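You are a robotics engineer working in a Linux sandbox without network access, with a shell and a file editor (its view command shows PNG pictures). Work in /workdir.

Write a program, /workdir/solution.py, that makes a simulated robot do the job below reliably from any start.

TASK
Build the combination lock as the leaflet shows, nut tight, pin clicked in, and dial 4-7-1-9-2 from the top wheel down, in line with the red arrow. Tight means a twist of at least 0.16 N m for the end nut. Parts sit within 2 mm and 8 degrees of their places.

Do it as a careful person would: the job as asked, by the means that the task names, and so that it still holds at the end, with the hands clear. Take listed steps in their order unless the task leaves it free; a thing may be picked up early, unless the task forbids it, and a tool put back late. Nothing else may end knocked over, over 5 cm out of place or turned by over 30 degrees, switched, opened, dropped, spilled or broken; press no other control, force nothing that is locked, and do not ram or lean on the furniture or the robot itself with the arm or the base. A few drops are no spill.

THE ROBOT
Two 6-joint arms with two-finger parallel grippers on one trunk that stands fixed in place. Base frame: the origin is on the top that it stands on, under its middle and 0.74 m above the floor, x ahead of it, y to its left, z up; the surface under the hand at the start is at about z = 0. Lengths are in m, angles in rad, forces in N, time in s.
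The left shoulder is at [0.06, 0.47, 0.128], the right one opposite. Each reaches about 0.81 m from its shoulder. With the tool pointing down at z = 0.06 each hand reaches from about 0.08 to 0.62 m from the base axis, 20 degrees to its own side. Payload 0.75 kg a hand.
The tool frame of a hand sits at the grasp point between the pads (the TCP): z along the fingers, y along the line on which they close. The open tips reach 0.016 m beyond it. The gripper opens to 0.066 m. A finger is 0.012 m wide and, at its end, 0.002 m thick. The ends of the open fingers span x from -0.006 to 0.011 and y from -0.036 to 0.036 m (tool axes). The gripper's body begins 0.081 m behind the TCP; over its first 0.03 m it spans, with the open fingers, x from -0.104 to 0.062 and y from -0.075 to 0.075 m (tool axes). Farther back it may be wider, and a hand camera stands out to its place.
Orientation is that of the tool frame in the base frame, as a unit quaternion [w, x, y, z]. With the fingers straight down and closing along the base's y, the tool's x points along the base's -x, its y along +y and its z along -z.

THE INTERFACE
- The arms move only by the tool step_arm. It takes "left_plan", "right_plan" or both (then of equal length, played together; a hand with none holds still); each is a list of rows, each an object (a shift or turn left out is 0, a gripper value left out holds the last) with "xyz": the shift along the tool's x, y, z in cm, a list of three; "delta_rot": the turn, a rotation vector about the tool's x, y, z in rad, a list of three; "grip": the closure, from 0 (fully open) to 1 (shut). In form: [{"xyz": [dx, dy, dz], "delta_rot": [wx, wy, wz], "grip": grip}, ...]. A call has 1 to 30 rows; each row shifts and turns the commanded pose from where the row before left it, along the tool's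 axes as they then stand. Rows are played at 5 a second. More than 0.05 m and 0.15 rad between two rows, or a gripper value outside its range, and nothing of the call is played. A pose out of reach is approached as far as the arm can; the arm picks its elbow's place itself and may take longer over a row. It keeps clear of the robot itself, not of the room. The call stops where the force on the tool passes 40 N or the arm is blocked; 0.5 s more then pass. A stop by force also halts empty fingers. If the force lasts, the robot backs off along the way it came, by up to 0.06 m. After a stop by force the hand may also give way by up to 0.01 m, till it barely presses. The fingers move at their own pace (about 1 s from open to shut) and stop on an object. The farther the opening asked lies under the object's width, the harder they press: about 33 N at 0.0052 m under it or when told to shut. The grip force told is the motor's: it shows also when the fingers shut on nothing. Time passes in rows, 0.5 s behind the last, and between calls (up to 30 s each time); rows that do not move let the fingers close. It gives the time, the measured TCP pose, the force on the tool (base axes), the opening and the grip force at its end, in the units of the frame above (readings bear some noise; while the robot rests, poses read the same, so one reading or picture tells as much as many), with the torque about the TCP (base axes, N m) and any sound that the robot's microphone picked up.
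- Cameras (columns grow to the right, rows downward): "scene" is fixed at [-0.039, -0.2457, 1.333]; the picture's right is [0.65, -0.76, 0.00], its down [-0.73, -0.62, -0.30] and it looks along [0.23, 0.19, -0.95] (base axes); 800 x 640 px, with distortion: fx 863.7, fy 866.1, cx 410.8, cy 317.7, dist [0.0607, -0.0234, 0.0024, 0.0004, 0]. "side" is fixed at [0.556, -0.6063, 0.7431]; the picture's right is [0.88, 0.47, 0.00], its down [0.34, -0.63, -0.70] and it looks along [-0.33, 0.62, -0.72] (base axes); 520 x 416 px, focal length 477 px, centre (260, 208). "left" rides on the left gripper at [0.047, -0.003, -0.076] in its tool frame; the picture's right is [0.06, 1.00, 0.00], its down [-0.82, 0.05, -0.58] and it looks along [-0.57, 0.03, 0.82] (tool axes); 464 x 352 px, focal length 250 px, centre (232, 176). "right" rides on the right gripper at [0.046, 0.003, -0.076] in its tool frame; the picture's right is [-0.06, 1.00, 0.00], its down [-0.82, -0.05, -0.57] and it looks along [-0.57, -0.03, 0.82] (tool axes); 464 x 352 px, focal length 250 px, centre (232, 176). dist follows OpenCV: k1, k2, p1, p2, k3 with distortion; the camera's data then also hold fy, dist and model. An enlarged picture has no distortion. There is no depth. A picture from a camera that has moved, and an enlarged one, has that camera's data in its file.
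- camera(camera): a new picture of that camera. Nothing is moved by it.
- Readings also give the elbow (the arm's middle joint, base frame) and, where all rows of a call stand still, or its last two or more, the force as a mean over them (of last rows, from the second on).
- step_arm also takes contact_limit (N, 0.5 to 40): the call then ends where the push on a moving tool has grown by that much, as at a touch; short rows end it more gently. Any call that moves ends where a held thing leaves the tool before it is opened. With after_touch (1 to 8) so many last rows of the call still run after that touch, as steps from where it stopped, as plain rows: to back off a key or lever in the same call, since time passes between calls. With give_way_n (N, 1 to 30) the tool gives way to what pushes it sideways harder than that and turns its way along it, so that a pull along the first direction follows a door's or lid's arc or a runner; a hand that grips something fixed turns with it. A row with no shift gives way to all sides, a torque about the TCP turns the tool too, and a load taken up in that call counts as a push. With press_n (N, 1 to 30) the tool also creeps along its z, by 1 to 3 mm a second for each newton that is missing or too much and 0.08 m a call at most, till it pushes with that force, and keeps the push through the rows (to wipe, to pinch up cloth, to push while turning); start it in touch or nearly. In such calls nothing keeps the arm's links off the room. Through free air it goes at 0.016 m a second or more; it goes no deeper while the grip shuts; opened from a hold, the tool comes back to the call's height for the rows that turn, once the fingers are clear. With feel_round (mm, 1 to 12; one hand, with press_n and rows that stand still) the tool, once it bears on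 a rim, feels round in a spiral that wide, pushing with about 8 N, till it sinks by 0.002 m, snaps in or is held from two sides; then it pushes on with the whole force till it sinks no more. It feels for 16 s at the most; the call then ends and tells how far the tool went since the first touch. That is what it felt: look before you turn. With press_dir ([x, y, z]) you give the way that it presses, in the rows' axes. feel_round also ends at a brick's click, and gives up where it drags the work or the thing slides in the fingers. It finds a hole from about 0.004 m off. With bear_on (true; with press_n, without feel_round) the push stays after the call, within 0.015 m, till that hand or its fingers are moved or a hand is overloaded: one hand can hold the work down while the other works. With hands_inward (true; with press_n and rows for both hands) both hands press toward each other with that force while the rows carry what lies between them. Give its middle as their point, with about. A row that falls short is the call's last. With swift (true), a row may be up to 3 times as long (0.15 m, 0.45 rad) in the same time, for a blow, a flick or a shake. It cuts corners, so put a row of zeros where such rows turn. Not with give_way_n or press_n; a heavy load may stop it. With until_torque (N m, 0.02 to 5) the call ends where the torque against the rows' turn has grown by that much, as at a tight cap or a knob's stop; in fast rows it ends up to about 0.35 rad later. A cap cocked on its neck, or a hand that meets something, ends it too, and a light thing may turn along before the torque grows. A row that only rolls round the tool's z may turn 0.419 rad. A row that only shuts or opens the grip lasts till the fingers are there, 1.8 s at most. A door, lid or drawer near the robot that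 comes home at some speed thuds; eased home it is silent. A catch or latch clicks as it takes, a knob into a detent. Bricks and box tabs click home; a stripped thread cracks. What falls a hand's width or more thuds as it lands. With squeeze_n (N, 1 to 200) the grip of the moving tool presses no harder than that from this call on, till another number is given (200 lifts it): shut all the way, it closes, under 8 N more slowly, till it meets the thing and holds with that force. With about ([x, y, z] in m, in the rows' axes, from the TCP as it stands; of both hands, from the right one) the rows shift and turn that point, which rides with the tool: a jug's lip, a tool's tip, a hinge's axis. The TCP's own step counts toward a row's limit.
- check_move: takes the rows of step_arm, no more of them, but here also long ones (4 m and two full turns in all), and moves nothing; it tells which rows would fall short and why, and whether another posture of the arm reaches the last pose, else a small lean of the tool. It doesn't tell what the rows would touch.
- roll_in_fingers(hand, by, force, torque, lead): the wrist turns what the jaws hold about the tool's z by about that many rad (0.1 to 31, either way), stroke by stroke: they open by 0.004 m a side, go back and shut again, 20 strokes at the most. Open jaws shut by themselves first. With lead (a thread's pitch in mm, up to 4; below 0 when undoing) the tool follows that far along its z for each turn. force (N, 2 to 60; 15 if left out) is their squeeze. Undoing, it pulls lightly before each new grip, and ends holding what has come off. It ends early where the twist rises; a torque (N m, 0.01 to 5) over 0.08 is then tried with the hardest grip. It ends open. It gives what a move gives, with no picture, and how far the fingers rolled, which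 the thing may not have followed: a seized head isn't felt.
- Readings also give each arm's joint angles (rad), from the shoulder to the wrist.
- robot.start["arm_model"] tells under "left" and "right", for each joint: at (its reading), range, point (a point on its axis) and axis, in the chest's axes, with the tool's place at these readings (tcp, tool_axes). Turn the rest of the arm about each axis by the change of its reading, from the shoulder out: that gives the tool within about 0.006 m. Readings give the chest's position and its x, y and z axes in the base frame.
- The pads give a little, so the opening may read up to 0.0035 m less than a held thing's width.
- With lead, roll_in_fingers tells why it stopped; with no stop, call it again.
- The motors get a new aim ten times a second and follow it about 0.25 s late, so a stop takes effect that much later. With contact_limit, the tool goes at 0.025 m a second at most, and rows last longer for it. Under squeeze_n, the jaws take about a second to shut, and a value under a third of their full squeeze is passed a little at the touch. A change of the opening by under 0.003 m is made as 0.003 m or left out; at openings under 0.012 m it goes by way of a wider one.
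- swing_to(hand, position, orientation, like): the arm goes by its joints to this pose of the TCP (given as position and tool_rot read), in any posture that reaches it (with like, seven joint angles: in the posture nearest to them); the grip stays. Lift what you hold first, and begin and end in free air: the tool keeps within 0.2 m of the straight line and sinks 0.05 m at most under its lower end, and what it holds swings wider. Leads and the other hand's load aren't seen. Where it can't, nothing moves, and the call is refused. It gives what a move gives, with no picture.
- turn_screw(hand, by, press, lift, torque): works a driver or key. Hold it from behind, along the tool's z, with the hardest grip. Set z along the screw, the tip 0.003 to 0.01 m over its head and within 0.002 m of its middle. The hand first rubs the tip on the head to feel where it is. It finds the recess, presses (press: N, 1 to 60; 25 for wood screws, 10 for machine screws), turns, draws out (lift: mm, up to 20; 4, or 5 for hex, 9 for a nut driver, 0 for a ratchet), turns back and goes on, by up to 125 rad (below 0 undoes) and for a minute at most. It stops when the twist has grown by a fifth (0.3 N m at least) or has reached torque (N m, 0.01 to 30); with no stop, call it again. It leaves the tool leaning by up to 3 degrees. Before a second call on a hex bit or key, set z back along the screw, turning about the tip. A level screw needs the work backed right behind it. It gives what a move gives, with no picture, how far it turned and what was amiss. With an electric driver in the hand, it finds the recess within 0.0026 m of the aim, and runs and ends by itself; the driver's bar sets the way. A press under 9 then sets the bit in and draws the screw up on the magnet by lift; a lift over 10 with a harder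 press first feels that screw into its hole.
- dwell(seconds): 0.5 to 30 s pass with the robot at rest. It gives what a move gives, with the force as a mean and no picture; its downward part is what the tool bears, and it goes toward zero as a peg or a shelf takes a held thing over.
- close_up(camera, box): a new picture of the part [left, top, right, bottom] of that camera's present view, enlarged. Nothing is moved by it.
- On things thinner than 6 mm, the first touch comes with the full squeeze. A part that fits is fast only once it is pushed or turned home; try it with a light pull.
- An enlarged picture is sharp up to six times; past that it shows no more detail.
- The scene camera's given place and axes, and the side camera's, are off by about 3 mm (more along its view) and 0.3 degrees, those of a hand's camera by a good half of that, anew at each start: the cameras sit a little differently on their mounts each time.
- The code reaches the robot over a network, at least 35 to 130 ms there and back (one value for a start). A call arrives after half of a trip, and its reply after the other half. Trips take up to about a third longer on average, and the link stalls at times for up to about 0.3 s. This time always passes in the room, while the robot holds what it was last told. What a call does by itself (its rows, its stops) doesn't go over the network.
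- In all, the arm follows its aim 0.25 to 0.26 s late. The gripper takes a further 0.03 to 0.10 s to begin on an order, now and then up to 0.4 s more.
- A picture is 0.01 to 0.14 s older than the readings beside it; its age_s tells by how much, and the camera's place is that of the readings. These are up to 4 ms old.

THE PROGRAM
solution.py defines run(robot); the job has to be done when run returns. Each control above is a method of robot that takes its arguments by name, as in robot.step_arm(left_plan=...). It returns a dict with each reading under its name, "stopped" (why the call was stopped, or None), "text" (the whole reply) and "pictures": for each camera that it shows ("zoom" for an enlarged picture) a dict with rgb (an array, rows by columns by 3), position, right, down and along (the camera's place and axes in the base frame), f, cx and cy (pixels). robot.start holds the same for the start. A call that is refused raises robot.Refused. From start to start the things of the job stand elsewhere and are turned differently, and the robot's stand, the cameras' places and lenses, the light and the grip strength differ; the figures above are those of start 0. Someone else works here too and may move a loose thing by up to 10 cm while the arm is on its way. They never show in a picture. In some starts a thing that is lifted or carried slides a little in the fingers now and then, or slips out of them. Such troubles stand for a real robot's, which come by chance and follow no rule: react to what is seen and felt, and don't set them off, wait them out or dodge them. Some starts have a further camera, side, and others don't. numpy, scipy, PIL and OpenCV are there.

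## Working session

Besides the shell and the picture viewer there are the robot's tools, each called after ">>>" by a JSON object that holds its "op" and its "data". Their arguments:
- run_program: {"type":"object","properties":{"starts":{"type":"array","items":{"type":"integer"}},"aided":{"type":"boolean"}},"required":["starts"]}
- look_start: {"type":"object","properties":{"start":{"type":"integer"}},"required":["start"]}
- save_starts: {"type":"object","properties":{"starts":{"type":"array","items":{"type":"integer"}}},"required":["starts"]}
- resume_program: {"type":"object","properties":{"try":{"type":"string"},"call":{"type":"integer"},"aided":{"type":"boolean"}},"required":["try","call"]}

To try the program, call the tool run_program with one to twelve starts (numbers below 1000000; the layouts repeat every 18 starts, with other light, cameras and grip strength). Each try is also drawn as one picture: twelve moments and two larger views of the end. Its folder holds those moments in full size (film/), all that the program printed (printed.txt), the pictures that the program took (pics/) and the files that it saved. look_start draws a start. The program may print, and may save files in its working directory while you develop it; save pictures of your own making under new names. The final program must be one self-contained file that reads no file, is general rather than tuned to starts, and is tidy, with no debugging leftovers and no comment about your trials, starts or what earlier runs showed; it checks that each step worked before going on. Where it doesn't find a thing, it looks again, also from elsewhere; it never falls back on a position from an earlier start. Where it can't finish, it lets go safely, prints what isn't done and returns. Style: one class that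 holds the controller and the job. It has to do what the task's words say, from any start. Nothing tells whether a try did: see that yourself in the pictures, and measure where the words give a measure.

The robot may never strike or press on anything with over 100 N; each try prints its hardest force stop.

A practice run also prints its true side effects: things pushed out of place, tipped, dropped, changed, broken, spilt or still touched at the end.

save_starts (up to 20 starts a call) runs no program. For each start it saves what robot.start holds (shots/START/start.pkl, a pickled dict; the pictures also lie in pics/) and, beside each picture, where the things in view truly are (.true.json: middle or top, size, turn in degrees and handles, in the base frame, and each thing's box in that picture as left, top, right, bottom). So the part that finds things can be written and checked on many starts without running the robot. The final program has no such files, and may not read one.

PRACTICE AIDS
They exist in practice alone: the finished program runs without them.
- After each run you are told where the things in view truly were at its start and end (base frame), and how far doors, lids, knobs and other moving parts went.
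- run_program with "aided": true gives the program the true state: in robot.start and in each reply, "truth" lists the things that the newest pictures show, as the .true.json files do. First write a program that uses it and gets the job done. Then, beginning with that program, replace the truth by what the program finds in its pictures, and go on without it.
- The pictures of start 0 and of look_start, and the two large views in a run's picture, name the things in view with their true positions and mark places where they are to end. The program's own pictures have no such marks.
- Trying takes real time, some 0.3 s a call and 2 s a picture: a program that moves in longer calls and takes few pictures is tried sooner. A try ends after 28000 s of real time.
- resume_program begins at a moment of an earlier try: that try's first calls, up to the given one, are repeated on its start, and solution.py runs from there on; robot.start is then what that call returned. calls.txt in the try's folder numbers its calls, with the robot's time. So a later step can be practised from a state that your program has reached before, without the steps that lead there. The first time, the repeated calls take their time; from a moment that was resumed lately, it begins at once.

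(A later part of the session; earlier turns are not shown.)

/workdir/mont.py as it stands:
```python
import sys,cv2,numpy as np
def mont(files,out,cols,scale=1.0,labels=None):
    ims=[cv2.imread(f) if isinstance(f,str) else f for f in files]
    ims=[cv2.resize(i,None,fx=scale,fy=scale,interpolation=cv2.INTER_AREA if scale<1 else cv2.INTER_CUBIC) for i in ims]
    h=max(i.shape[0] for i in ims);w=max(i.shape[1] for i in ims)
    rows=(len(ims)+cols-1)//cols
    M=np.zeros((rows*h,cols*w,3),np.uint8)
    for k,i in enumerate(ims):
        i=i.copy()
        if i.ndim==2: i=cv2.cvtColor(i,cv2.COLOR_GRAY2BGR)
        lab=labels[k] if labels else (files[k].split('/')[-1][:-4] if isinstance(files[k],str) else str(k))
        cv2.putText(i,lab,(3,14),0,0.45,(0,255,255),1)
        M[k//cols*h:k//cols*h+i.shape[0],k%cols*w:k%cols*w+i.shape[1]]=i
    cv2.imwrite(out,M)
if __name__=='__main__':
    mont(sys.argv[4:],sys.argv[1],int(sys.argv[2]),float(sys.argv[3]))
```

```bash
cd /workdir && cat dev_common.py t4.py t5.py t6.py t7.py e8.py e9.py
```

```text
# ================================================================ development only
import pickle, time, sys, os, traceback
np.set_printoptions(precision=2, suppress=True, linewidth=220)
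LOG = open("log.txt", "w")
U6 = np.array([1e3] * 3 + [57.3] * 3)
DEPTH = [0]
NOW = Record(t=0, calls=0, truth=[], t0=time.time(), n=0, reply=None)
def log(*a):
    print("%6.1f c%03d" % (NOW.t, NOW.calls), " " * DEPTH[0], *a, file=LOG, flush=True)
class Spy:
    def __init__(s, robot):
        s.robot = robot; s.start = robot.start; s.Refused = robot.Refused
        NOW.truth = robot.start.get("truth", [])
    def __getattr__(s, name):
        f = getattr(s.robot, name)
        def call(**kw):
            r = f(**kw); NOW.calls += 1; NOW.t = r.get("time", NOW.t)
            if r.get("truth"): NOW.truth = r["truth"]
            if name not in ("close_up", "camera", "check_move"):
                NOW.reply = r
                odd = {k: v for k, v in r.items() if v is not None and not any(k.startswith(p) for p in ("left_", "right_", "chest", "time", "text", "pictures", "truth", "stops so far")) and "joints allow" not in k}
                if odd: log("   !!", name, odd)
            if name == "check_move" and "every row" not in r["text"]: log("   check_move:", r["text"][:200])
            return r
        return call
def draw(view, items, scale=1.5):
    im = (255 * (view.rgb[..., ::-1] / 255.) ** 0.65).astype(np.uint8); im = cv2.resize(im, None, fx=scale, fy=scale, interpolation=cv2.INTER_CUBIC)
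    m = cv2.resize(view.free, im.shape[1::-1], interpolation=0); im[(m == 0) & (cv2.dilate(m, np.ones((3, 3))) > 0)] = (255, 128, 0)
    for k, (shape, frame) in enumerate(items):
        for p in outline(view, shape, frame)[1]:
            cv2.circle(im, tuple(np.round(np.clip(((p + .5) * scale - .5) * 16, -1e6, 1e6)).astype(int).tolist()), 16, [(0, 0, 255), (0, 255, 0), (255, 0, 255)][k % 3], -1, cv2.LINE_AA, 4)
    return im
_fit = fit_shape
FITS = []; KEEP = False; NOW.kind = None
def fit_shape(views, shape, start, *a, **k):
    f = _fit(views, shape, start, *a, **k)
    FITS.append((views[0], shape, f)); del FITS[:-8]
    return f
def snap(tag):
    if not FITS: return
    v, s, f = FITS[-1]; NOW.n += 1
    cv2.imwrite("d%03d_c%03d_%s.jpg" % (NOW.n, NOW.calls, tag), draw(v, [(s, f.frame)]))
    if KEEP: pickle.dump((v.rgb, v.frame, v.focal, v.centre, np.packbits(v.free), f.frame, getattr(v, "tool", None), getattr(s, "tag", None), NOW.kind), open("d%03d_%s.pkl" % (NOW.n, tag), "wb"))
    return "sup " + " ".join("%.2f/%d" % (x[2].support, x[2].count) for x in FITS if x[0] is v) + " d%03d" % NOW.n
def short(x):
    if isinstance(x, np.ndarray) and x.shape == (4, 4): return "[%.1f %.1f %.1f]" % tuple(x[:3, 3] * 1e3)
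    if isinstance(x, Record): return getattr(x, "name", None) or getattr(x, "kind", None) or ("cost %.2f" % x.cost if hasattr(x, "cost") else "rec")
    if isinstance(x, (float, np.floating)): return "%.4f" % x
    return str(x)[:60]
def trace(name, after=None, quiet=False):
    f = getattr(LockBuilder, name, None)
    if f is None: return
    def g(self, *a, **k):
        if not quiet: log(name, *[short(x) for x in a], *["%s=%s" % (n, short(x)) for n, x in k.items()])
        DEPTH[0] += 1; NOW.kind = self.count
        try: r = f(self, *a, **k)
        finally: DEPTH[0] -= 1
        extra = after(self, r, *a, **k) if after else ""
        if quiet or r is not None or extra: log(name, "->", short(r), extra)
        return r
    setattr(LockBuilder, name, g)
def _steer(self, r, arm, goal, *a, **k):
    t = self.tool(arm); m = self.miss(arm, goal)
    return "z %.1f miss %s sag %s F %s gap %.1f" % (t[2, 3] * 1e3, (m * U6).round(1), (arm.sag * 1e3).round().astype(int), arm.force, arm.gap)
trace("steer", _steer, True); trace("travel", _steer, True)
trace("grip", lambda s, r, arm, o: "gap %.1f z %.1f" % (arm.gap, s.tool(arm)[2, 3] * 1e3), True)
def _res(s, arm): return "res %s" % (s.explain(arm, arm.sightings[-1])[0] * U6).round(2) if arm.sightings else ""
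trace("sight_lock", lambda s, r, arm, v, *a: "%s %s %s" % (snap("lock"), _res(s, arm), "" if r is None else "local %s" % (offset(r, arm.lock) * U6).round(2)), True)
trace("sight_part", lambda s, r, arm, p: "%s %s %s yaw %.1f" % (snap("part"), _res(s, arm), short(p.frame), np.degrees(yaw_of(p.frame))), True)
trace("sight_fingers", lambda s, r, arm: "%s %s" % (snap("fingers"), arm.errors[12:] * 1e3), True)
trace("sight_held", lambda s, r, arm, *a: "%s held %s gap %.1f" % (snap("held"), (offset(arm.held.frame @ pose(axes=DOWN), np.eye(4))[:3] * 1e3).round(2), arm.gap) + " axis %s yaw %.1f" % (np.degrees(arm.held.frame[:2, 2]).round(1), np.degrees(np.arctan2(arm.held.frame[1, 0], arm.held.frame[0, 0]))), True)
trace("best_grasp", lambda s, r, *a: "" if r is None else "%s %s lean %.2f" % (r.arm.name, short(r.part.frame), np.arccos(-r.tool[2, 2])), True); trace("free_spot", None, True)
for _n in ("pick", "thread_on", "learn_lock", "lower", "settle", "let_go", "pass_rim", "fetch", "lay_down", "park"): trace(_n)
KINDS = {"wheel hub": "hub", "number wheel": "wheel", "thrust collar": "collar", "end nut": "nut", "locking pin": "pin"}
def truth_survey(job):
    things = {(t["name"], tuple(t["centre"])): t for t in job.robot.start["truth"] if "combination" in t["name"]}
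    for cam in ("scene", "side"):
        try: r = job.robot.camera(camera=cam)
        except Exception: continue
        for t in r["truth"]: things[t["name"], tuple(t["centre"])] = t
    job.loose = []; pickle.dump(list(things.values()), open("truth%03d.pkl" % NOW.calls, "wb"))
    for t in things.values():
        c, yaw = np.array(t["centre"]), np.radians(t["yaw"] + 90)
        if t["name"] == "combination lock body" and job.lock is None: job.lock = upright([c[0] + 0.0017, c[1], 0], yaw)
    for t in things.values():
        c, yaw = np.array(t["centre"]), np.radians(t["yaw"] + 90)
        if t["name"] == "pin stand": job.stand = upright([c[0], c[1], 0], yaw)
        elif "leaflet" in t["name"]: job.leaflet = upright([c[0], c[1], 0], yaw) @ pose([-0.0965, 0, 0])
        elif t["name"] in KINDS and np.linalg.norm(c[:2] - job.lock[:2, 3]) > 0.01:
            job.loose.append(Record(kind=KINDS[t["name"]], frame=upright([c[0], c[1], t["foot_top_z"][0]], yaw), surveyed=True))
def near_lock(job):
    for t in NOW.truth:
        if np.linalg.norm(np.array(t["centre"][:2]) - job.lock[:2, 3]) < 0.04:
            log("   TRUE", t["name"], t["centre"], t["yaw"], t["tilt"], t["foot_top_z"])

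def save_state(job):
    state = {k: v for k, v in job.__dict__.items() if k != "robot"}
    pickle.dump(state, open("state_%02d_c%d.pkl" % (job.count, NOW.calls), "wb")); log("STATE saved", job.count, NOW.calls)
def load_state(robot, path):
    job = LockBuilder.__new__(LockBuilder); job.__dict__.update(pickle.load(open(path, "rb"))); job.robot = Spy(robot)
    NOW.calls = int(path.split("_c")[-1][:-4])
    return job
def save_tiles(job):
    for name in ("scene", "side"):
        if name in job.robot.start["pictures"]:
            h, w = np.asarray(job.robot.start["pictures"][name]["rgb"]).shape[:2]
            tiles = [job.robot.camera(camera=name)["pictures"][name]]
            for i in range(4 if name == "scene" else 0):
                for j in range(4):
                    tiles.append(job.robot.close_up(camera=name, box=[round(i * w * 2 / 9), round(j * h * 2 / 9), round(i * w * 2 / 9 + w / 3), round(j * h * 2 / 9 + h / 3)])["pictures"]["zoom"])
            pickle.dump((tiles, [(a.chain, a.joints) for a in job.arms]), open("tiles_%s.pkl" % name, "wb"))
def show(job, arm, tag, z=.105, extent=.04):
    v = job.look(arm, carry(arm.lock, [0, 0, z]), extent); NOW.n += 1
    cv2.imwrite("d%03d_c%03d_%s.jpg" % (NOW.n, NOW.calls, tag), draw(v, [(lock_shape(job.count), arm.lock)])); tops()
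    pickle.dump((v.rgb, v.frame, v.focal, v.centre, np.packbits(v.free), arm.lock, v.tool, None, job.count), open("d%03d_%s.pkl" % (NOW.n, tag), "wb"))
    pickle.dump(NOW.truth, open("d%03d_%s.truth" % (NOW.n, tag), "wb"))
    return v
def tops():
    log("   TRUE", *["%s %s %s %s;" % (t["name"][-4:], t["centre"], t["yaw"], t["tilt"]) for t in NOW.truth if t["name"] in ("end nut", "combination lock body", "locking pin")])
LEADS = []
_play = LockBuilder.play
def play(self, arm, frames, *a, **k):
    ok = _play(self, arm, frames, *a, **k)
    if ok:
        q = inverse(arm.chain, arm.aim @ invert(invert(forward(arm.chain, arm.joints)[0]) @ arm.read), arm.joints)
        if q is not None: LEADS.append(np.r_[arm.joints, q - arm.joints, forward(arm.chain, arm.joints)[1].T @ np.r_[arm.force, NOW.reply[arm.name + "_wrist_torque"]]])
        if len(LEADS) % 10 == 0: np.save("leads.npy", LEADS)
    return ok
LockBuilder.play = play
def run(robot):
    job = LockBuilder(Spy(robot))
    try:
        for arm in job.arms: job.park(arm)
        save_tiles(job)
        truth_survey(job)
        for arm in job.arms:
            arm.lock = job.lock; job.sight_fingers(arm)
        fails = 0
        while job.count < 11 and fails < 4:
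            arm = job.fetch(STACK[job.count])
            if arm is not None and job.thread_on(arm):
                job.count += 1; job.look(arm, carry(job.lock, [0, 0, .06]), .06); near_lock(job); save_state(job)
            else:
                fails += 1; log("FAILED")
                for arm in job.arms:
                    if arm.held is not None:
                        if abs(arm.gap - PARTS[arm.held.kind].width) < 4.5: raise RuntimeError("still held")
                        job.let_go(arm, 0.02)
                    job.park(arm)
                truth_survey(job)
    except Exception:
        log(traceback.format_exc())
    log("real time", time.time() - NOW.t0)
def roll(job, arm, angle, step=0.4, **options):
    count = int(np.ceil(abs(angle) / step)); q = arm.joints[5]; aim, sag = arm.aim, arm.sag
    frames = [arm.aim @ upright([0, 0, 0], angle * (k + 1) / count) for k in range(count)]
    ok = job.play(arm, frames, **options); r = NOW.reply
    lag = yaw_of(invert(arm.read) @ arm.aim)
    log("roll %.2f ok %s moved %.3f q6 %.3f lag %.4f torque %.3f F %s gap %.1f grip %.1f tool %s" % (angle, ok, arm.joints[5] - q, arm.joints[5], lag, np.array(r[arm.name + "_wrist_torque"]) @ arm.read[:3, 2], arm.force, arm.gap, r[arm.name + "_grasp_force"], short(job.tool(arm))))
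    if not ok: arm.sag = sag; log(r["stopped"])
    return ok
def regrip(job, arm, q6, squeeze):
    job.grip(arm, 42); roll(job, arm, q6 - arm.joints[5])
    show(job, arm, "open")
    z = [t["foot_top_z"][0] for t in NOW.truth if t["name"] == "end nut"][0]
    here = job.tool(arm); arm.held = None
    goal = tool_pose(carry(arm.lock, [0, 0, z + 0.003]), np.arctan2(-here[0, 1], here[1, 1]), 0, 0)
    job.steer(arm, goal); job.lower(arm, goal); job.settle(arm, goal, 0.7 * MM, 4)
    job.play(arm, [arm.aim], 0, squeeze_n=squeeze)
def run(robot):
    job = load_state(robot, "/workdir/runs/016_start3/state_11_c539.pkl")
    try:
        arm = job.arms[1]
        angle, _ = job.mounting_turn(arm, arm.held.frame)
        goal = job.aim_at_lock(arm, angle, SPINDLE_TOP)
        job.lower(arm, lift(goal, -7 * MM), 0.004); show(job, arm, "nut")
        roll(job, arm, 2.4 - arm.joints[5], 0.1, until_torque=0.1); show(job, arm, "roll")
        for k in range(12):
            regrip(job, arm, -1.2, 10)
            ok = roll(job, arm, 3.0, 0.1001, until_torque=0.1); show(job, arm, "roll")
            if not ok: break
        regrip(job, arm, 0, 200); save_state(job)
        for k in range(14):
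            roll(job, arm, 0.03); 
            t = np.array(NOW.reply[arm.name + "_wrist_torque"]) @ arm.read[:3, 2]
            if t < -0.42: break
        show(job, arm, "tight")
        job.grip(arm, 42); job.rise(arm, 0.02); job.count = 12; save_state(job)
        arm = job.fetch("pin"); save_state(job)
        angle, _ = job.mounting_turn(arm, arm.held.frame)
        job.travel(arm, arm.lock @ upright([0, 0, (SPINDLE_TOP + 10) * MM], angle) @ invert(arm.held.frame))
        if job.pass_rim(arm, angle, SPINDLE_TOP, 9):
            here = job.tool(arm); goal = lift(here, 67 * MM - (here @ arm.held.frame)[2, 3])
            job.lower(arm, goal, 0.006); show(job, arm, "pin"); save_state(job)
    except Exception:
        log(traceback.format_exc())
    np.save("leads.npy", LEADS)
    log("real time", time.time() - NOW.t0)
def roll(job, arm, angle, step=0.4, **options):
    count = int(np.ceil(abs(angle) / step)); q = arm.joints[5]; aim, sag = arm.aim, arm.sag
    frames = [arm.aim @ upright([0, 0, 0], angle * (k + 1) / count) for k in range(count)]
    ok = job.play(arm, frames, **options); r = NOW.reply
    log("roll %.2f ok %s moved %.3f q6 %.3f torque %.3f F %s gap %.1f grip %.1f tool %s" % (angle, ok, arm.joints[5] - q, arm.joints[5], np.array(r[arm.name + "_wrist_torque"]) @ arm.read[:3, 2], arm.force, arm.gap, r[arm.name + "_grasp_force"], short(job.tool(arm))))
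    if not ok: arm.sag = sag; log(r["stopped"])
    return ok
def wheels():
    log("   WHEELS", [(round(t["centre"][2] * 1e3), t["yaw"]) for t in sorted(NOW.truth, key=lambda t: t["centre"][2]) if t["name"] in ("number wheel", "thrust collar", "end nut")])
def run(robot):
    job = load_state(robot, "/workdir/runs/018_start3/state_12_c664.pkl")
    try:
        arm = job.arms[1]
        job.steer(arm, job.tool(arm)); job.grip(arm, 30); show(job, arm, "open")
        pin = [t for t in NOW.truth if t["name"] == "locking pin"][0]; z = pin["foot_top_z"][0]; arm.held = None
        here = job.tool(arm); yaw = np.arctan2(-here[0, 1], here[1, 1])
        goal = tool_pose(carry(arm.lock, [0, 0, z + 0.053]), yaw, 0)
        job.lower(arm, goal); job.settle(arm, goal, 0.7 * MM, 4); job.grip(arm, 0)
        sag = arm.sag
        for k in range(40):
            here = job.tool(arm)
            job.steer(arm, lift(goal, here[2, 3] - goal[2, 3] - 0.004), pace=0.004)
            if arm.force[2] > 30 or any("sound" in k or "click" in str(v) for k, v in NOW.reply.items() if k != "text"): break
        show(job, arm, "pushed")
        for k in range(4):
            arm.sag = sag + (arm.sag - sag) * (0.5 if k < 3 else 0); job.steer(arm, lift(goal, job.tool(arm)[2, 3] - goal[2, 3]))
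        job.grip(arm, 44); show(job, arm, "in"); job.count = 13; job.rise(arm, 0.03); save_state(job)
        for yaw, lean in ((-0.6, -0.7), (0, -0.7), (0.6, -0.7), (0, -0.4)):
            job.visit_lock(arm, yaw, lean, 0.03, 0.14); v = show(job, arm, "digits", 0.07, 0.045); wheels()
        yaw = 0.4
        job.travel(arm, tool_pose(carry(arm.lock, [0, 0, 0.15]), yaw, 0, 0), 44)
        for k, squeeze in ((4, 5), (3, 5), (2, 10), (1, 5), (0, 5)):
            goal = tool_pose(carry(arm.lock, [0, 0, (SEATS[2 * k + 1] + (2 if k else 6)) * MM]), yaw, 0, 0)
            job.lower(arm, goal); job.settle(arm, goal, 0.6 * MM, 4); show(job, arm, "before", 0.07, 0.045); wheels()
            job.play(arm, [arm.aim], 0, squeeze_n=squeeze); roll(job, arm, 1.0, 0.15); show(job, arm, "turned", 0.07, 0.045); wheels()
            job.grip(arm, 44); roll(job, arm, -1.0)
        show(job, arm, "end", 0.07, 0.045); wheels()
    except Exception:
        log(traceback.format_exc())
    np.save("leads.npy", LEADS)
    log("real time", time.time() - NOW.t0)
def run(robot):
    job = LockBuilder(Spy(robot))
    try:
        for arm in job.arms: job.park(arm)
        for name, n in (("scene", 4), ("side", 3)):
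            if name in job.robot.start["pictures"]:
                h, w = np.asarray(job.robot.start["pictures"][name]["rgb"]).shape[:2]
                tiles = [job.robot.camera(camera=name)["pictures"][name]]
                share = 1 / 3 if n == 4 else 0.42
                for a in np.linspace(0, 1 - share, n):
                    for b in np.linspace(0, 1 - share, n):
                        tiles.append(job.robot.close_up(camera=name, box=[round(a * w), round(b * h), round((a + share) * w), round((b + share) * h)])["pictures"]["zoom"])
                pickle.dump((tiles, [(a.chain, a.joints) for a in job.arms]), open("tiles_%s.pkl" % name, "wb"))
        truth_survey(job)
    except Exception:
        log(traceback.format_exc())
    log("real time", time.time() - NOW.t0)
from sv import *
import sv,sys,multiprocessing as mp
cam=sys.argv[1]
import vis
G=find_lock.__globals__
_bf=G['best_fit'];SUP=[]
def bf(fits,least):
    SUP.append(np.round(sorted([f.support for f in fits])[::-1][:3],2));return _bf(fits,least)
G['best_fit']=bf
def job(run):
    try: views,arms,truth=load(run,cam)
    except Exception: return ''
    t0=time.time();SUP.clear()
    whole=views[0];tiles=views[1:] or [whole]
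    for v in views: v.table=table_colour(whole)
    T={t['name']:t for t in truth}
    c=T['combination lock body']['centre'];lock=upright([c[0]+.0017,c[1],0])
    t=T['combination lock leaflet'];leaf=upright([*t['centre'][:2],0],np.radians(t['yaw']+90))@pose([-.0965,0,0])
    t=T.get('pin stand',T['locking pin']);stand=upright([*t['centre'][:2],0],np.radians(t['yaw']+90))
    L=find_lock(tiles);F=find_leaflet(whole,tiles);S=find_stand(tiles)
    e=lambda a,b:'None' if a is None else str((np.r_[offset(a,b)[:2]*1e3,np.degrees(wrap(offset(a,b)[5],np.pi))]).round(1))
    s=f'{run[-7:]} lock {e(L,lock)} {SUP[0]} leaf {e(F,leaf)} {SUP[1]} stand {e(S,stand)} {SUP[2]}'
    def clear(p):
        q=carry(invert(leaf),p);return np.linalg.norm(p-lock[:3,3])>.04 and not(q[0]>0 and abs(q[1])<.21)
    parts=find_rings(tiles,STACK+STACK,clear);err=[];bad=[]
    for p in parts:
        m=[t for t in truth if KINDS.get(t['name'])==p.kind and np.linalg.norm(t['centre'][:2]-p.frame[:2,3])<.02]
        if m: err.append(np.r_[(p.frame[:2,3]-m[0]['centre'][:2])*1e3,np.degrees(wrap(yaw_of(p.frame)-np.radians(m[0]['yaw']+90),np.pi))*(p.kind=='hub'),p.support])
        else: bad.append((p.kind,p.frame[:2,3].round(2),round(p.support,2)))
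    err=np.array(err)
    return s+f'\n      rings {len(err)} mean {err[:,:2].mean(0).round(1)} dev {np.abs(err[:,:2]-err[:,:2].mean(0)).max():.1f} yaw {abs(err[:,2]).max():.0f} minsup {err[:,3].min():.2f} bad {bad} {time.time()-t0:.1f}s'
with mp.Pool(2) as p: print('\n'.join(x for x in p.map(job,RUNS) if x))
from dbg import *
import sys
ims=[]
def rw(v,F,k):
    s=wheel_scores(v,F,k);b=s.argmax();return Record(turn=wrap(np.radians(b)),match=s[b],lead=s[b]-s[abs(wrap(np.arange(360)-b,360))>18].max())
for f in sorted(glob.glob('runs/019_start3/d0*.pkl'))[3:]:
    v,lock=load_view(f);truth=pickle.load(open(f[:-3]+'truth','rb'))
    fit=fit_shape([v],lock_shape(13),lock,[.003]*3+[.02]*3,widths=(6,4,3,2,2))
    st=fit_shape([v],stack_shape,fit.frame,[.001,.001,.0005,.015,.015,.008],widths=(8,6,4,3,2,2))
    yaws=[t['yaw'] for t in sorted(truth,key=lambda t:t['centre'][2]) if t['name']=='number wheel']
    want=[wrap(270-36*CODE[k]-yaws[k],360) for k in range(5)]
    R=[rw(v,st.frame,k) for k in range(5)]
    print(f[-15:],'%.2f %.2f'%(fit.support,st.support),' | '.join('%6.1f %.2f %.2f'%(wrap(np.degrees(r.turn)-w,360),r.match,r.lead) for r,w in zip(R,want)))
    ims.append(draw(v,[(stack_shape,st.frame)],1))
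mont(ims,'v/b.jpg',4);cv2.imwrite('v/a.png',cv2.resize(digit_band()*255,None,fx=4,fy=4))
```

```bash
cd /workdir && grep -v "steer\|settle\|lower" runs/019_start3/log.txt | cut -c1-260 | tail -60
```

```text
 753.7 c666  grip -> None gap 30.4 z 154.2
 753.7 c667     TRUE  nut [0.32, -0.13, 0.11] -52.0 0;  pin [0.32, -0.13, 0.125] -62.0 1; body [0.318, -0.13, 0.063] -91.0 0;
 758.1 c672  grip -> None gap 16.3 z 154.1
 768.1 c682      !! step_arm {'heard': 'snap'}
 776.1 c691     TRUE  nut [0.32, -0.129, 0.11] -52.0 0;  pin [0.32, -0.129, 0.105] -64.0 0; body [0.318, -0.13, 0.063] -90.0 0;
 780.5 c696  grip -> None gap 44.5 z 130.3
 780.5 c697     TRUE  nut [0.319, -0.13, 0.11] -52.0 0;  pin [0.319, -0.13, 0.105] -64.0 0; body [0.317, -0.13, 0.063] -90.0 0;
 781.8 c698  STATE saved 13 698
 785.5 c700  travel -> True z 152.3 miss [-0.2 -1.3  0.8 -0.2  0.1  0. ] sag [ 1 -5 -5  6  6  0] F [1.7 0.8 3.5] gap 44.5
 785.5 c701     TRUE  nut [0.319, -0.13, 0.11] -52.0 0;  pin [0.319, -0.13, 0.105] -64.0 0; body [0.317, -0.13, 0.063] -90.0 0;
 785.5 c701     WHEELS [(48, -14.0), (59, 16.0), (70, 46.0), (81, -1.0), (92, 134.0), (101, -106.0), (110, -52.0)]
 789.6 c703  travel -> True z 152.5 miss [ 0.7 -0.5  0.6 -0.3 -0.2 -0.6] sag [  5  -4  -8 -20  11  31] F [0.3 1.8 3.9] gap 44.5
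 789.6 c704     TRUE  nut [0.319, -0.13, 0.11] -52.0 0;  pin [0.319, -0.13, 0.105] -64.0 0; body [0.317, -0.13, 0.063] -90.0 0;
 789.6 c704     WHEELS [(48, -14.0), (59, 16.0), (70, 46.0), (81, -1.0), (92, 134.0), (101, -106.0), (110, -52.0)]
 793.6 c706  travel -> True z 153.6 miss [ 2.2  0.4 -0.4  0.4 -0.7 -0.7] sag [  5  -6  -2 -14  -5  28] F [0.7 0.3 3.6] gap 44.5
 793.6 c707     TRUE  nut [0.319, -0.13, 0.11] -52.0 0;  pin [0.319, -0.13, 0.105] -64.0 0; body [0.317, -0.13, 0.063] -90.0 0;
 793.6 c707     WHEELS [(48, -14.0), (59, 16.0), (70, 46.0), (81, -1.0), (92, 134.0), (101, -106.0), (110, -52.0)]
 797.6 c709  travel -> True z 156.9 miss [-0.3 -1.8 -1.9 -0.4  0.4  0.1] sag [  3  -5  -2 -10   0  21] F [0.7 1.1 3.1] gap 44.5
 797.6 c710     TRUE  nut [0.319, -0.13, 0.11] -52.0 0;  pin [0.319, -0.13, 0.105] -64.0 0; body [0.317, -0.13, 0.063] -90.0 0;
 797.6 c710     WHEELS [(48, -14.0), (59, 16.0), (70, 46.0), (81, -1.0), (92, 134.0), (101, -106.0), (110, -52.0)]
 801.1 c712  travel -> True z 165.6 miss [-1.4 -0.7 -0.1  0.2  0.7  0.6] sag [ 3 -6 -1 -1  4  7] F [0.3 0.7 2.5] gap 44.5
 807.2 c718     TRUE  nut [0.319, -0.13, 0.11] -52.0 0;  pin [0.319, -0.13, 0.105] -64.0 0; body [0.317, -0.13, 0.063] -90.0 0;
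 807.2 c718     WHEELS [(48, -14.0), (59, 16.0), (70, 46.0), (81, -1.0), (92, 134.0), (101, -106.0), (110, -52.0)]
 810.9 c720  roll 1.00 ok True moved 0.982 q6 1.457 torque -0.157 F [-0.5  0.2  1.8] gap 33.4 grip 4.9 tool [319.2 -129.4 103.6]
 810.9 c721     TRUE  nut [0.32, -0.13, 0.11] -53.0 0;  pin [0.32, -0.13, 0.105] -65.0 0; body [0.318, -0.13, 0.063] -91.0 0;
 810.9 c721     WHEELS [(48, -17.0), (59, 13.0), (70, 43.0), (81, -4.0), (92, 95.0), (101, -147.0), (110, -53.0)]
 812.0 c722  grip -> None gap 44.5 z 103.6
 813.2 c723  roll -1.00 ok True moved -0.979 q6 0.489 torque 0.132 F [-1.5 -0.3  1.9] gap 44.5 grip 0.0 tool [320.1 -129.9 103.7]
 817.3 c729     TRUE  nut [0.319, -0.13, 0.11] -53.0 0;  pin [0.32, -0.13, 0.105] -65.0 0; body [0.318, -0.13, 0.063] -91.0 0;
 817.3 c729     WHEELS [(48, -17.0), (59, 13.0), (70, 43.0), (81, -4.0), (92, 97.0), (101, -143.0), (110, -53.0)]
 821.5 c731  roll 1.00 ok True moved 0.991 q6 1.464 torque -0.163 F [3.4 3.5 2. ] gap 33.4 grip 5.7 tool [321.7 -129.1 94.8]
 821.5 c732     TRUE  nut [0.32, -0.129, 0.11] -53.0 1;  pin [0.32, -0.129, 0.105] -65.0 1; body [0.318, -0.129, 0.063] -91.0 1;
 821.5 c732     WHEELS [(48, -17.0), (59, 13.0), (70, 43.0), (81, -22.0), (92, 55.0), (101, -142.0), (110, -53.0)]
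 822.6 c733  grip -> None gap 43.7 z 93.9
 823.8 c734  roll -1.00 ok True moved -0.977 q6 0.487 torque 0.096 F [ 0.9  0.8 -1.4] gap 43.7 grip 0.1 tool [320.9 -130.5 93.8]
 826.5 c738     TRUE  nut [0.32, -0.13, 0.11] -52.0 0;  pin [0.32, -0.13, 0.105] -65.0 0; body [0.318, -0.13, 0.063] -91.0 0;
 826.5 c738     WHEELS [(48, -17.0), (59, 13.0), (70, 43.0), (81, -17.0), (92, 58.0), (101, -139.0), (110, -52.0)]
 830.7 c740  roll 1.00 ok True moved 0.990 q6 1.463 torque -0.128 F [-4.7 -1.9 -0.1] gap 30.0 grip 8.6 tool [314.9 -125.4 82.8]
 830.7 c741     TRUE  nut [0.325, -0.132, 0.111] -51.0 4;  pin [0.325, -0.132, 0.106] -64.0 4; body [0.32, -0.131, 0.064] -90.0 4;
 830.7 c741     WHEELS [(49, -16.0), (60, 14.0), (71, 40.0), (82, -16.0), (93, 59.0), (101, -138.0), (111, -51.0)]
 831.8 c742  grip -> None gap 44.1 z 82.6
 833.0 c743  roll -1.00 ok True moved -0.979 q6 0.485 torque 0.076 F [0.6 1.4 0.2] gap 44.1 grip 0.1 tool [319.1 -127.4 82.6]
 835.6 c747     TRUE  nut [0.32, -0.13, 0.11] -51.0 0;  pin [0.32, -0.13, 0.105] -64.0 0; body [0.318, -0.13, 0.063] -90.0 0;
 835.6 c747     WHEELS [(48, -16.0), (59, 14.0), (70, 44.0), (81, -14.0), (92, 62.0), (101, -136.0), (110, -51.0)]
 839.8 c749  roll 1.00 ok True moved 0.990 q6 1.468 torque -0.229 F [ 1.9  0.1 -0.9] gap 33.8 grip 6.0 tool [321.9 -130.1 73.1]
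 839.8 c750     TRUE  nut [0.32, -0.13, 0.11] -53.0 0;  pin [0.32, -0.13, 0.105] -65.0 0; body [0.318, -0.13, 0.063] -91.0 0;
 839.8 c750     WHEELS [(48, -18.0), (59, 8.0), (70, 38.0), (81, -17.0), (92, 57.0), (101, -140.0), (110, -53.0)]
 840.9 c751  grip -> None gap 43.7 z 73.0
 842.1 c752  roll -1.00 ok True moved -0.988 q6 0.490 torque 0.077 F [1.7 2.6 0. ] gap 43.7 grip 0.0 tool [321.7 -128.6 72.9]
 846.2 c758     TRUE  nut [0.32, -0.13, 0.11] -53.0 0;  pin [0.32, -0.13, 0.105] -65.0 0; body [0.318, -0.13, 0.063] -91.0 0;
 846.2 c758     WHEELS [(48, -17.0), (59, 13.0), (70, 43.0), (81, -14.0), (92, 61.0), (101, -137.0), (110, -53.0)]
 850.6 c760  roll 1.00 ok True moved 0.988 q6 1.464 torque -0.216 F [ 1.9  0.  -0.7] gap 33.4 grip 5.7 tool [319.9 -129.4 66.0]
 850.6 c761     TRUE  nut [0.319, -0.13, 0.11] -53.0 0;  pin [0.319, -0.13, 0.105] -65.0 0; body [0.318, -0.13, 0.063] -91.0 0;
 850.6 c761     WHEELS [(48, -22.0), (59, 8.0), (70, 43.0), (81, -14.0), (92, 58.0), (101, -139.0), (110, -53.0)]
 851.7 c762  grip -> None gap 43.7 z 66.2
 852.9 c763  roll -1.00 ok True moved -0.975 q6 0.489 torque 0.065 F [-0.7 -0.3 -0.1] gap 43.7 grip 0.0 tool [319.6 -129.8 65.9]
 852.9 c764     TRUE  nut [0.32, -0.13, 0.11] -53.0 0;  pin [0.319, -0.13, 0.105] -65.0 0; body [0.318, -0.13, 0.063] -91.0 0;
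 852.9 c764     WHEELS [(48, -16.0), (59, 14.0), (70, 47.0), (81, -10.0), (92, 63.0), (101, -135.0), (110, -53.0)]
 852.9 c764  real time 2353.8343846797943
```

```bash
cd /workdir && grep "roll\|TRUE" runs/018_start3/log.txt | cut -c1-220 | awk 'NR<12 || NR>50' | head -50; cat runs/020_start20/log.txt | cut -c1-200 | head -20; cat e10.py
```

```text
 547.9 c545     TRUE  nut [0.319, -0.13, 0.116] -58.0 0;  pin [0.381, -0.346, 0.044] -77.0 0; body [0.317, -0.13, 0.063] -90.0 0;
 557.0 c546  roll 2.37 ok True moved 2.366 q6 2.396 lag 0.0076 torque -0.138 F [-0.1  0.2  2. ] gap 28.5 grip 33.0 tool [320.6 -129.1 126.1]
 557.0 c547     TRUE  nut [0.319, -0.129, 0.116] 168.0 1;  pin [0.381, -0.346, 0.044] -77.0 0; body [0.317, -0.13, 0.063] -91.0 1;
 560.7 c549  roll -3.60 ok True moved -3.591 q6 -1.189 lag -0.0127 torque 0.061 F [-2.1 -2.1  0.2] gap 42.6 grip 0.1 tool [319.9 -130.5 123.7]
 560.7 c550     TRUE  nut [0.319, -0.13, 0.116] 168.0 0;  pin [0.381, -0.346, 0.044] -77.0 0; body [0.317, -0.13, 0.063] -90.0 0;
 573.5 c553  roll 3.00 ok True moved 2.986 q6 1.796 lag 0.0166 torque -0.108 F [3.  4.7 0.2] gap 28.9 grip 7.9 tool [319.7 -130.1 130.4]
 573.5 c554     TRUE  nut [0.319, -0.13, 0.115] 2.0 0;  pin [0.381, -0.346, 0.044] -77.0 0; body [0.317, -0.13, 0.063] -91.0 0;
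 576.8 c556  roll -3.00 ok True moved -2.990 q6 -1.185 lag -0.0101 torque 0.118 F [-1.5 -1.3 -2.8] gap 42.2 grip 0.0 tool [319.2 -131.7 131.0]
 576.8 c557     TRUE  nut [0.32, -0.13, 0.115] 2.0 0;  pin [0.381, -0.346, 0.044] -77.0 0; body [0.318, -0.13, 0.063] -91.0 0;
 590.7 c561  roll 3.00 ok True moved 2.988 q6 1.817 lag 0.0056 torque -0.111 F [2.2 1.5 0.3] gap 29.3 grip 9.4 tool [320.1 -129.0 127.3]
 590.7 c562     TRUE  nut [0.319, -0.129, 0.114] -168.0 1;  pin [0.381, -0.346, 0.044] -77.0 0; body [0.317, -0.129, 0.063] -91.0 1;
   0.0 c000  park left
   3.2 c002   travel -> True z 247.7 miss [ 1.7 -1.3 -2.2  1.   0.8 -0.4] sag [ 0 17 -6  0  6 -8] F [ 3.2 -3.5  4.2] gap 66.1
   7.2 c004   travel -> True z 239.3 miss [-1.   0.1  6.2  2.  -1.1  0.5] sag [ 17  -1 -11 -16   3  14] F [-0.8 -1.8 -1. ] gap 66.1
   7.2 c004  park right
  10.2 c006   travel -> True z 247.6 miss [ 0.9  0.6 -2.1 -0.6  0.7 -0.1] sag [ 0 12 -1  2  3 -2] F [2.3 4.6 3. ] gap 66.1
  14.2 c008   travel -> True z 238.3 miss [-1.1 -0.8  7.2 -2.1 -0.9 -0.5] sag [ 17  -7  -4 -17   2  19] F [-0.9  1.3  1.2] gap 66.1
  14.2 c037  real time 32.33711051940918
from dbg import *
# average the real digits as the hand camera shows them
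acc=np.zeros((34,360));w=np.zeros((34,360))
band=digit_band()
for f in sorted(glob.glob('runs/019_start3/d0*.pkl'))[3:]:
    if 'd013' in f: continue
    v,lock=load_view(f);truth=pickle.load(open(f[:-3]+'truth','rb'))
    fit=fit_shape([v],lock_shape(13),lock,[.003]*3+[.02]*3,widths=(6,4,3,2,2))
    F=fit_shape([v],stack_shape,fit.frame,[.001,.001,.0005,.015,.015,.008],widths=(8,6,4,3,2,2)).frame
    eye=carry(invert(F),v.frame[:3,3])/MM;b=np.degrees(np.arctan2(eye[1],eye[0]))
    for k in range(5):
        r=read_wheel(v,F,k)
        if r.lead<0.05: continue
        zero=180-np.degrees(r.turn)-36*CODE[k]
        for d in range(10):
            a=zero+36*d
            if abs(wrap(a-b,360))>38: continue
            deg=np.radians(a+np.arange(-18,18));out=np.c_[np.cos(deg),np.sin(deg),0*deg]
            h=SEATS[2*k+1]+4.25-(np.arange(58)-28.5)*.25
            px=project(v,carry(F,(17*out+h[:,None,None]*Z_AXIS)*MM))
            if not in_sight(v,px)[16:42].all(): continue
            s=sample(v.tone,px).mean(2);t=np.roll(band,18-36*d,1)[3:31,:36]
            m=cv2.matchTemplate(s,t,cv2.TM_CCOEFF_NORMED)[:,0];y=m.argmax()-3
            if y<0 or y>24: continue
            p=s[y:y+34];p=(p-np.percentile(p[4:30],30))/(np.percentile(p[4:30],98)-np.percentile(p[4:30],30))
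            wt=(np.hypot(*eye[:2])-17)/np.linalg.norm(eye-[0,0,h[29]]);wt=wt**3
            acc[:,36*d:36*d+36]+=wt*p;w[:,36*d:36*d+36]+=wt
A=acc/np.maximum(w,1e-9)
cv2.imwrite('v/a.png',cv2.resize((np.clip(np.vstack([A,np.roll(band,18,1)]),0,1)*255).astype(np.uint8),None,fx=5,fy=5,interpolation=cv2.INTER_CUBIC))
```

```bash
cd /workdir && python3 e9.py && cat dbg.py vis.py sv.py e11.py | head -120 && ls runs/018_start3 runs/019_start3 | tr '\n' ' ' && grep "roll" runs/018_start3/log.txt | cut -c1-150 | tail -18
```

```text
d004_digits.pkl 0.76 0.72 -108.0 0.24 0.04 |    0.0 0.86 0.13 |   -1.0 0.87 0.17 |    1.0 0.90 0.20 |    0.0 0.82 0.10
d005_digits.pkl 0.86 0.81 -101.0 0.29 0.01 |    1.0 0.88 0.19 |    0.0 0.88 0.20 |    1.0 0.92 0.22 |    0.0 0.88 0.14
d006_digits.pkl 0.76 0.84   45.0 0.20 0.02 |    2.0 0.88 0.15 |    0.0 0.92 0.20 |    0.0 0.93 0.17 |    0.0 0.92 0.20
d007_digits.pkl 0.90 0.75    1.0 0.90 0.12 |    0.0 0.90 0.17 |   -1.0 0.89 0.19 |    0.0 0.91 0.17 |   -1.0 0.87 0.13
d008_before.pkl 0.94 0.84    1.0 0.81 0.04 |    0.0 0.83 0.11 |   -1.0 0.83 0.08 |    1.0 0.85 0.14 |    0.0 0.81 0.07
d009_turned.pkl 0.91 0.79    0.0 0.80 0.08 |   -1.0 0.77 0.00 |   -1.0 0.80 0.03 |    1.0 0.87 0.14 |   -3.0 0.74 0.02
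d010_before.pkl 0.90 0.79    0.0 0.82 0.04 |    0.0 0.82 0.10 |   -1.0 0.82 0.11 |    1.0 0.85 0.13 |   -1.0 0.87 0.11
d011_turned.pkl 0.88 0.85    0.0 0.80 0.07 |   71.0 0.77 0.00 |   -1.0 0.79 0.02 |    1.0 0.82 0.12 |    1.0 0.86 0.12
d012_before.pkl 0.92 0.78    0.0 0.82 0.04 |   -1.0 0.82 0.11 |   -1.0 0.82 0.11 |    1.0 0.87 0.09 |   -1.0 0.90 0.18
d013_turned.pkl 0.72 0.58 -107.0 0.67 0.05 |  -77.0 0.66 0.02 |   27.0 0.62 0.03 |  -55.0 0.79 0.07 |   76.0 0.58 0.07
d014_before.pkl 0.93 0.67    1.0 0.84 0.06 |   -0.0 0.87 0.16 |   -1.0 0.84 0.11 |    0.0 0.92 0.14 |    2.0 0.88 0.19
d015_turned.pkl 0.93 0.78    1.0 0.80 0.11 |    2.0 0.83 0.08 |    1.0 0.88 0.05 |    2.0 0.86 0.17 |   -1.0 0.88 0.08
d016_before.pkl 0.94 0.72    1.0 0.84 0.06 |    0.0 0.87 0.16 |    0.0 0.88 0.14 |    0.0 0.91 0.13 |    1.0 0.91 0.22
d017_turned.pkl 0.95 0.80   -1.0 0.80 0.12 |   -1.0 0.82 0.06 |   -1.0 0.85 0.06 |    0.0 0.92 0.19 |   -2.0 0.86 0.05
t3/d018_end.pkl 0.89 0.68    0.0 0.85 0.07 |   -1.0 0.86 0.16 |   -1.0 0.85 0.13 |    1.0 0.91 0.18 |    1.0 0.89 0.19
from vis import *
import pickle,glob,json
from mont import mont
np.set_printoptions(precision=3,suppress=True,linewidth=200)
def draw(view,items,scale=2,crop=None):
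    im=(255*(view.rgb[...,::-1]/255.)**0.65).astype(np.uint8);im=cv2.resize(im,None,fx=scale,fy=scale,interpolation=cv2.INTER_CUBIC)
    im[cv2.resize(view.free,None,fx=scale,fy=scale,interpolation=0)==0,0]=110
    allp=[]
    for k,(shape,frame) in enumerate(items):
        _,px,_=outline(view,shape,frame);allp.append(px)
        for p in px: cv2.circle(im,tuple(np.round(np.clip(((p+.5)*scale-.5)*16,-1e6,1e6)).astype(int)),14,[(0,0,255),(0,255,0),(255,0,255),(0,255,255)][k%4],-1,cv2.LINE_AA,4)
    if crop:
        c=((allp[0].min(0)+allp[0].max(0))/2*scale);im=cv2.getRectSubPix(im,(crop,crop),tuple(np.round(c).tolist()))
    return im
def calibrate(obs,mk,dims,free,it=6,widths=(5,4,3,2,2,2)):
    """obs: list of [view,frame]; mk(dims)->shape. Joint fit of dims and poses."""
    for w in widths:
        H=np.eye(len(free))*0.05;g=np.zeros(len(free));st=[]
        for o in obs:
            v,F=o;eye=carry(invert(F),v.frame[:3,3]);C,S=mk(dims)(eye);vis=unhidden(C,S,eye)
            P=carry(F,C[vis,:3]);px=project(v,P);al=unit(project(v,carry(F,C[vis,:3]+1e-4*C[vis,3:]))-px);n=al[:,::-1]*[1,-1]
            ok=in_sight(v,px);m,s=find_edges(v,px,n,w);W=ok*np.clip((s-.1)/.3,0,1)/(1+(m/(.3*w))**2)**2
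            A=pixel_jacobian(v,P,F[:3,3],n);B=[]
            for k in free:
                d=dict(dims);d[k]+=0.01;B.append(np.sum((project(v,carry(F,mk(d)(eye)[0][vis,:3]))-px)*n,1)/0.01)
            B=np.array(B).T;Ai=np.linalg.inv(A.T@(A*W[:,None])+np.diag([1e4]*3+[1e3]*3));AB=A.T@(B*W[:,None]);Am=A.T@(W*m)
            H+=B.T@(B*W[:,None])-AB.T@Ai@AB;g+=B.T@(W*m)-AB.T@Ai@Am;st.append((Ai,AB,Am))
        x=np.linalg.solve(H,g)
        for k,dx in zip(free,x): dims[k]+=dx
        for o,(Ai,AB,Am) in zip(obs,st): o[1]=nudge(o[1],Ai@(Am-AB@x))
    sd=np.sqrt(np.diag(np.linalg.inv(H)))
    print(' '.join(f'{k}={dims[k]:.2f}({s:.2f})' for k,s in zip(free,sd)))
import glob as _g
exec(''.join(open(f).read() for f in sorted(_g.glob('/workdir/src/[123]*.py'))))
import pickle
def load_view(f):
    rgb,frame,focal,centre,free,fit,tool,tag,count=pickle.load(open(f,'rb'))
    v=make_view(dict(rgb=rgb,position=frame[:3,3],right=frame[:3,0],down=frame[:3,1],along=frame[:3,2],f=focal[0],fy=focal[1],cx=centre[0]+.5,cy=centre[1]+.5))
    v.free=np.unpackbits(free)[:rgb.shape[0]*rgb.shape[1]].reshape(rgb.shape[:2]).copy();v.tool=tool;v.count=count
    return v,fit
from dbg import *
import time
def load(run,cam='scene'):
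    tiles,arms=pickle.load(open(f'{run}/tiles_{cam}.pkl','rb'))
    truth=pickle.load(open(sorted(glob.glob(f'{run}/truth*.pkl'))[0],'rb'))
    return [make_view(t) for t in tiles],arms,truth
RUNS=sorted(glob.glob('runs/020_*'))+['runs/014_start0','runs/015_start1','runs/015_start3','runs/015_start5']
KINDS = {"wheel hub": "hub", "number wheel": "wheel", "thrust collar": "collar", "end nut": "nut"}
from dbg import *
import os
def post_views():
    for run in ('runs/015_start3','runs/015_start5','runs/015_start1','runs/014_start0'):
        calls=[l.split() for l in open(run+'/calls.txt') if l[0].isdigit()]
        zooms=[int(c[0]) for c in calls if c[3]=='close_up']
        files=sorted(glob.glob(run+'/pics/*_zoom.png'))
        for sf in sorted(glob.glob(run+'/state_*.pkl')):
            st=pickle.load(open(sf,'rb'));call=int(sf.split('_c')[-1][:-4])
            if call not in zooms or len(zooms)!=len(files): continue
            f=files[zooms.index(call)];d=json.load(open(f[:-3]+'json'));d['rgb']=cv2.imread(f)[...,::-1].copy()
            v=make_view(d);arm=min(st['arms'],key=lambda a:np.linalg.norm((a.read@a.mount)[:3,3]-v.frame[:3,3]))
            mount=invert(forward(arm.chain,arm.joints)[0])@v.frame;cam=forward(arm.chain,arm.joints,arm.errors)[0]@mount
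            v.frame,v.tool=cam@nudge(np.eye(4),arm.errors[12:]),cam@invert(arm.mount)
            for side in (1,-1): hide(v,carry(v.tool,finger_corners(arm.gap,side)))
            fit=fit_shape([v],lock_shape(st['count']-1),arm.lock,[.002]*3+[.01]*3,widths=(6,4,3,2,2))
            yield run[-6:],st['count'],v,fit
if __name__=='__main__':
    ims=[];labs=[]
    for run,c,v,fit in post_views():
        ims.append(draw(v,[(threaded(PARTS[STACK[c-1]].shape,SEATS[c-1]),fit.frame@upright([0,0,SEATS[c-1]*MM]))],1)[20:330,80:400]);labs.append(f'{run} {c} {fit.support:.2f}')
    mont(ims,'v/a.jpg',6,1,labs);print(len(ims))
runs/018_start3: calls.txt d001_c541_held.jpg d002_c541_lock.jpg d003_c545_nut.jpg d003_nut.pkl d003_nut.truth d004_c547_roll.jpg d004_roll.pkl d004_roll.truth d005_c550_open.jpg d005_open.pkl d005_open.truth d006_c554_roll.jpg d006_roll.pkl d006_roll.truth d007_c557_open.jpg d007_open.pkl d007_open.truth d008_c562_roll.jpg d008_roll.pkl d008_roll.truth d009_c565_open.jpg d009_open.pkl d009_open.truth d010_c569_roll.jpg d010_roll.pkl d010_roll.truth d011_c572_open.jpg d011_open.pkl d011_open.truth d012_c576_roll.jpg d012_roll.pkl d012_roll.truth d013_c579_open.jpg d013_open.pkl d013_open.truth d014_c585_roll.jpg d014_roll.pkl d014_roll.truth d015_c588_open.jpg d015_open.pkl d015_open.truth d016_c594_roll.jpg d016_roll.pkl d016_roll.truth d017_c597_open.jpg d017_open.pkl d017_open.truth d018_c602_roll.jpg d018_roll.pkl d018_roll.truth d019_c605_open.jpg d019_open.pkl d019_open.truth d020_c610_roll.jpg d020_roll.pkl d020_roll.truth d021_c613_open.jpg d021_open.pkl d021_open.truth d022_c618_roll.jpg d022_roll.pkl d022_roll.truth d023_c621_open.jpg d023_open.pkl d023_open.truth d024_c634_tight.jpg d024_tight.pkl d024_tight.truth d025_c639_part.jpg d026_c645_held.jpg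 d027_c649_held.jpg d028_c649_lock.jpg d029_c664_pin.jpg d029_pin.pkl d029_pin.truth film film.png leads.npy log.txt pics printed.txt solution.py state_11_c626.pkl state_12_c636.pkl state_12_c645.pkl state_12_c664.pkl  runs/019_start3: calls.txt d001_c667_open.jpg d001_open.pkl d001_open.truth d002_c691_pushed.jpg d002_pushed.pkl d002_pushed.truth d003_c697_in.jpg d003_in.pkl d003_in.truth d004_c701_digits.jpg d004_digits.pkl d004_digits.truth d005_c704_digits.jpg d005_digits.pkl d005_digits.truth d006_c707_digits.jpg d006_digits.pkl d006_digits.truth d007_c710_digits.jpg d007_digits.pkl d007_digits.truth d008_before.pkl d008_before.truth d008_c718_before.jpg d009_c721_turned.jpg d009_turned.pkl d009_turned.truth d010_before.pkl d010_before.truth d010_c729_before.jpg d011_c732_turned.jpg d011_turned.pkl d011_turned.truth d012_before.pkl d012_before.truth d012_c738_before.jpg d013_c741_turned.jpg d013_turned.pkl d013_turned.truth d014_before.pkl d014_before.truth d014_c747_before.jpg d015_c750_turned.jpg d015_turned.pkl d015_turned.truth d016_before.pkl d016_before.truth d016_c758_before.jpg d017_c761_turned.jpg d017_turned.pkl d017_turned.truth d018_c764_end.jpg d018_end.pkl d018_end.truth film film.png leads.npy log.txt pics printed.txt solution.py state_13_c698.pkl  626.9 c578  roll -3.01 ok True moved -2.987 q6 -1.175 lag -0.0167 torque 0.119 F [1.7 1.7 0.8] gap 42.6 grip 0.1 tool [319.5 -130.0 126.9]
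 641.3 c584  roll 3.00 ok True moved 2.988 q6 1.815 lag 0.0096 torque -0.145 F [3.  2.9 0.3] gap 28.9 grip 8.5 tool [319.7 -129.8 126.6]
 644.6 c587  roll -3.01 ok True moved -2.990 q6 -1.175 lag -0.0153 torque 0.037 F [1.  2.3 0. ] gap 42.2 grip 0.0 tool [320.0 -129.9 126.5]
 658.6 c593  roll 3.00 ok True moved 2.991 q6 1.815 lag 0.0049 torque -0.131 F [-2.2 -4.2 -0.1] gap 29.3 grip 8.9 tool [319.3 -130.2 126.2]
 661.9 c596  roll -3.02 ok True moved -2.997 q6 -1.180 lag -0.0193 torque 0.092 F [ 1.  -0.4  0. ] gap 42.2 grip 0.0 tool [319.2 -130.4 125.8]
 676.6 c601  roll 3.00 ok True moved 2.988 q6 1.808 lag 0.0054 torque -0.172 F [0.8 1.6 0. ] gap 28.9 grip 8.3 tool [319.5 -130.3 125.2]
 679.9 c604  roll -3.01 ok True moved -2.996 q6 -1.183 lag -0.0132 torque 0.128 F [-2.2 -1.3 -2.2] gap 41.8 grip 0.0 tool [318.8 -131.5 124.5]
 695.2 c609  roll 3.00 ok True moved 2.987 q6 1.798 lag 0.0081 torque -0.199 F [ 0.5 -0.6  1.2] gap 29.3 grip 8.6 tool [320.4 -129.9 124.0]
 698.5 c612  roll -3.00 ok True moved -2.972 q6 -1.173 lag -0.0213 torque 0.105 F [1.4 2.9 0.2] gap 42.2 grip 0.2 tool [320.4 -129.5 124.2]
 709.8 c617  roll 3.00 ok False moved 1.890 q6 0.712 lag 0.0000 torque 0.074 F [-0.1  1.2  3.9] gap 0.0 grip 6.5 tool [311.7 -128.4 125.0]
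 712.4 c620  roll -0.71 ok True moved -0.707 q6 0.003 lag 0.0001 torque 0.106 F [-1.1 -1.3 -1.5] gap 41.8 grip 0.5 tool [311.8 -128.9 125.1]
 717.6 c627  roll 0.03 ok True moved 0.021 q6 0.000 lag 0.0163 torque -0.152 F [ 0.5 -0.7  1. ] gap 28.9 grip 33.6 tool [320.6 -129.1 124.2]
 718.4 c628  roll 0.03 ok True moved 0.023 q6 0.023 lag 0.0221 torque -0.272 F [0.5 0.5 0.1] gap 28.9 grip 32.9 tool [320.6 -129.0 124.2]
 719.2 c629  roll 0.03 ok True moved 0.035 q6 0.058 lag 0.0172 torque -0.310 F [3.4 3.4 0.4] gap 28.9 grip 33.2 tool [320.6 -129.0 124.3]
 720.0 c630  roll 0.03 ok True moved 0.019 q6 0.077 lag 0.0275 torque -0.385 F [1.9 1.5 0.8] gap 28.9 grip 32.3 tool [320.5 -129.0 124.3]
 720.8 c631  roll 0.03 ok True moved 0.035 q6 0.112 lag 0.0233 torque -0.345 F [1.1 1.  0.1] gap 28.9 grip 32.6 tool [320.6 -129.0 124.3]
 721.6 c632  roll 0.03 ok True moved 0.024 q6 0.136 lag 0.0292 torque -0.380 F [3.2 3.  1. ] gap 28.9 grip 33.0 tool [320.7 -128.8 124.3]
 722.4 c633  roll 0.03 ok True moved 0.040 q6 0.176 lag 0.0187 torque -0.441 F [3.6 4.3 0.3] gap 28.9 grip 32.9 tool [320.8 -128.8 124.3][ WARN:0@5.688] global loadsave.cpp:1063 imwrite_ Unsupported depth image for selected encoder is fallbacked to CV_8U.
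```

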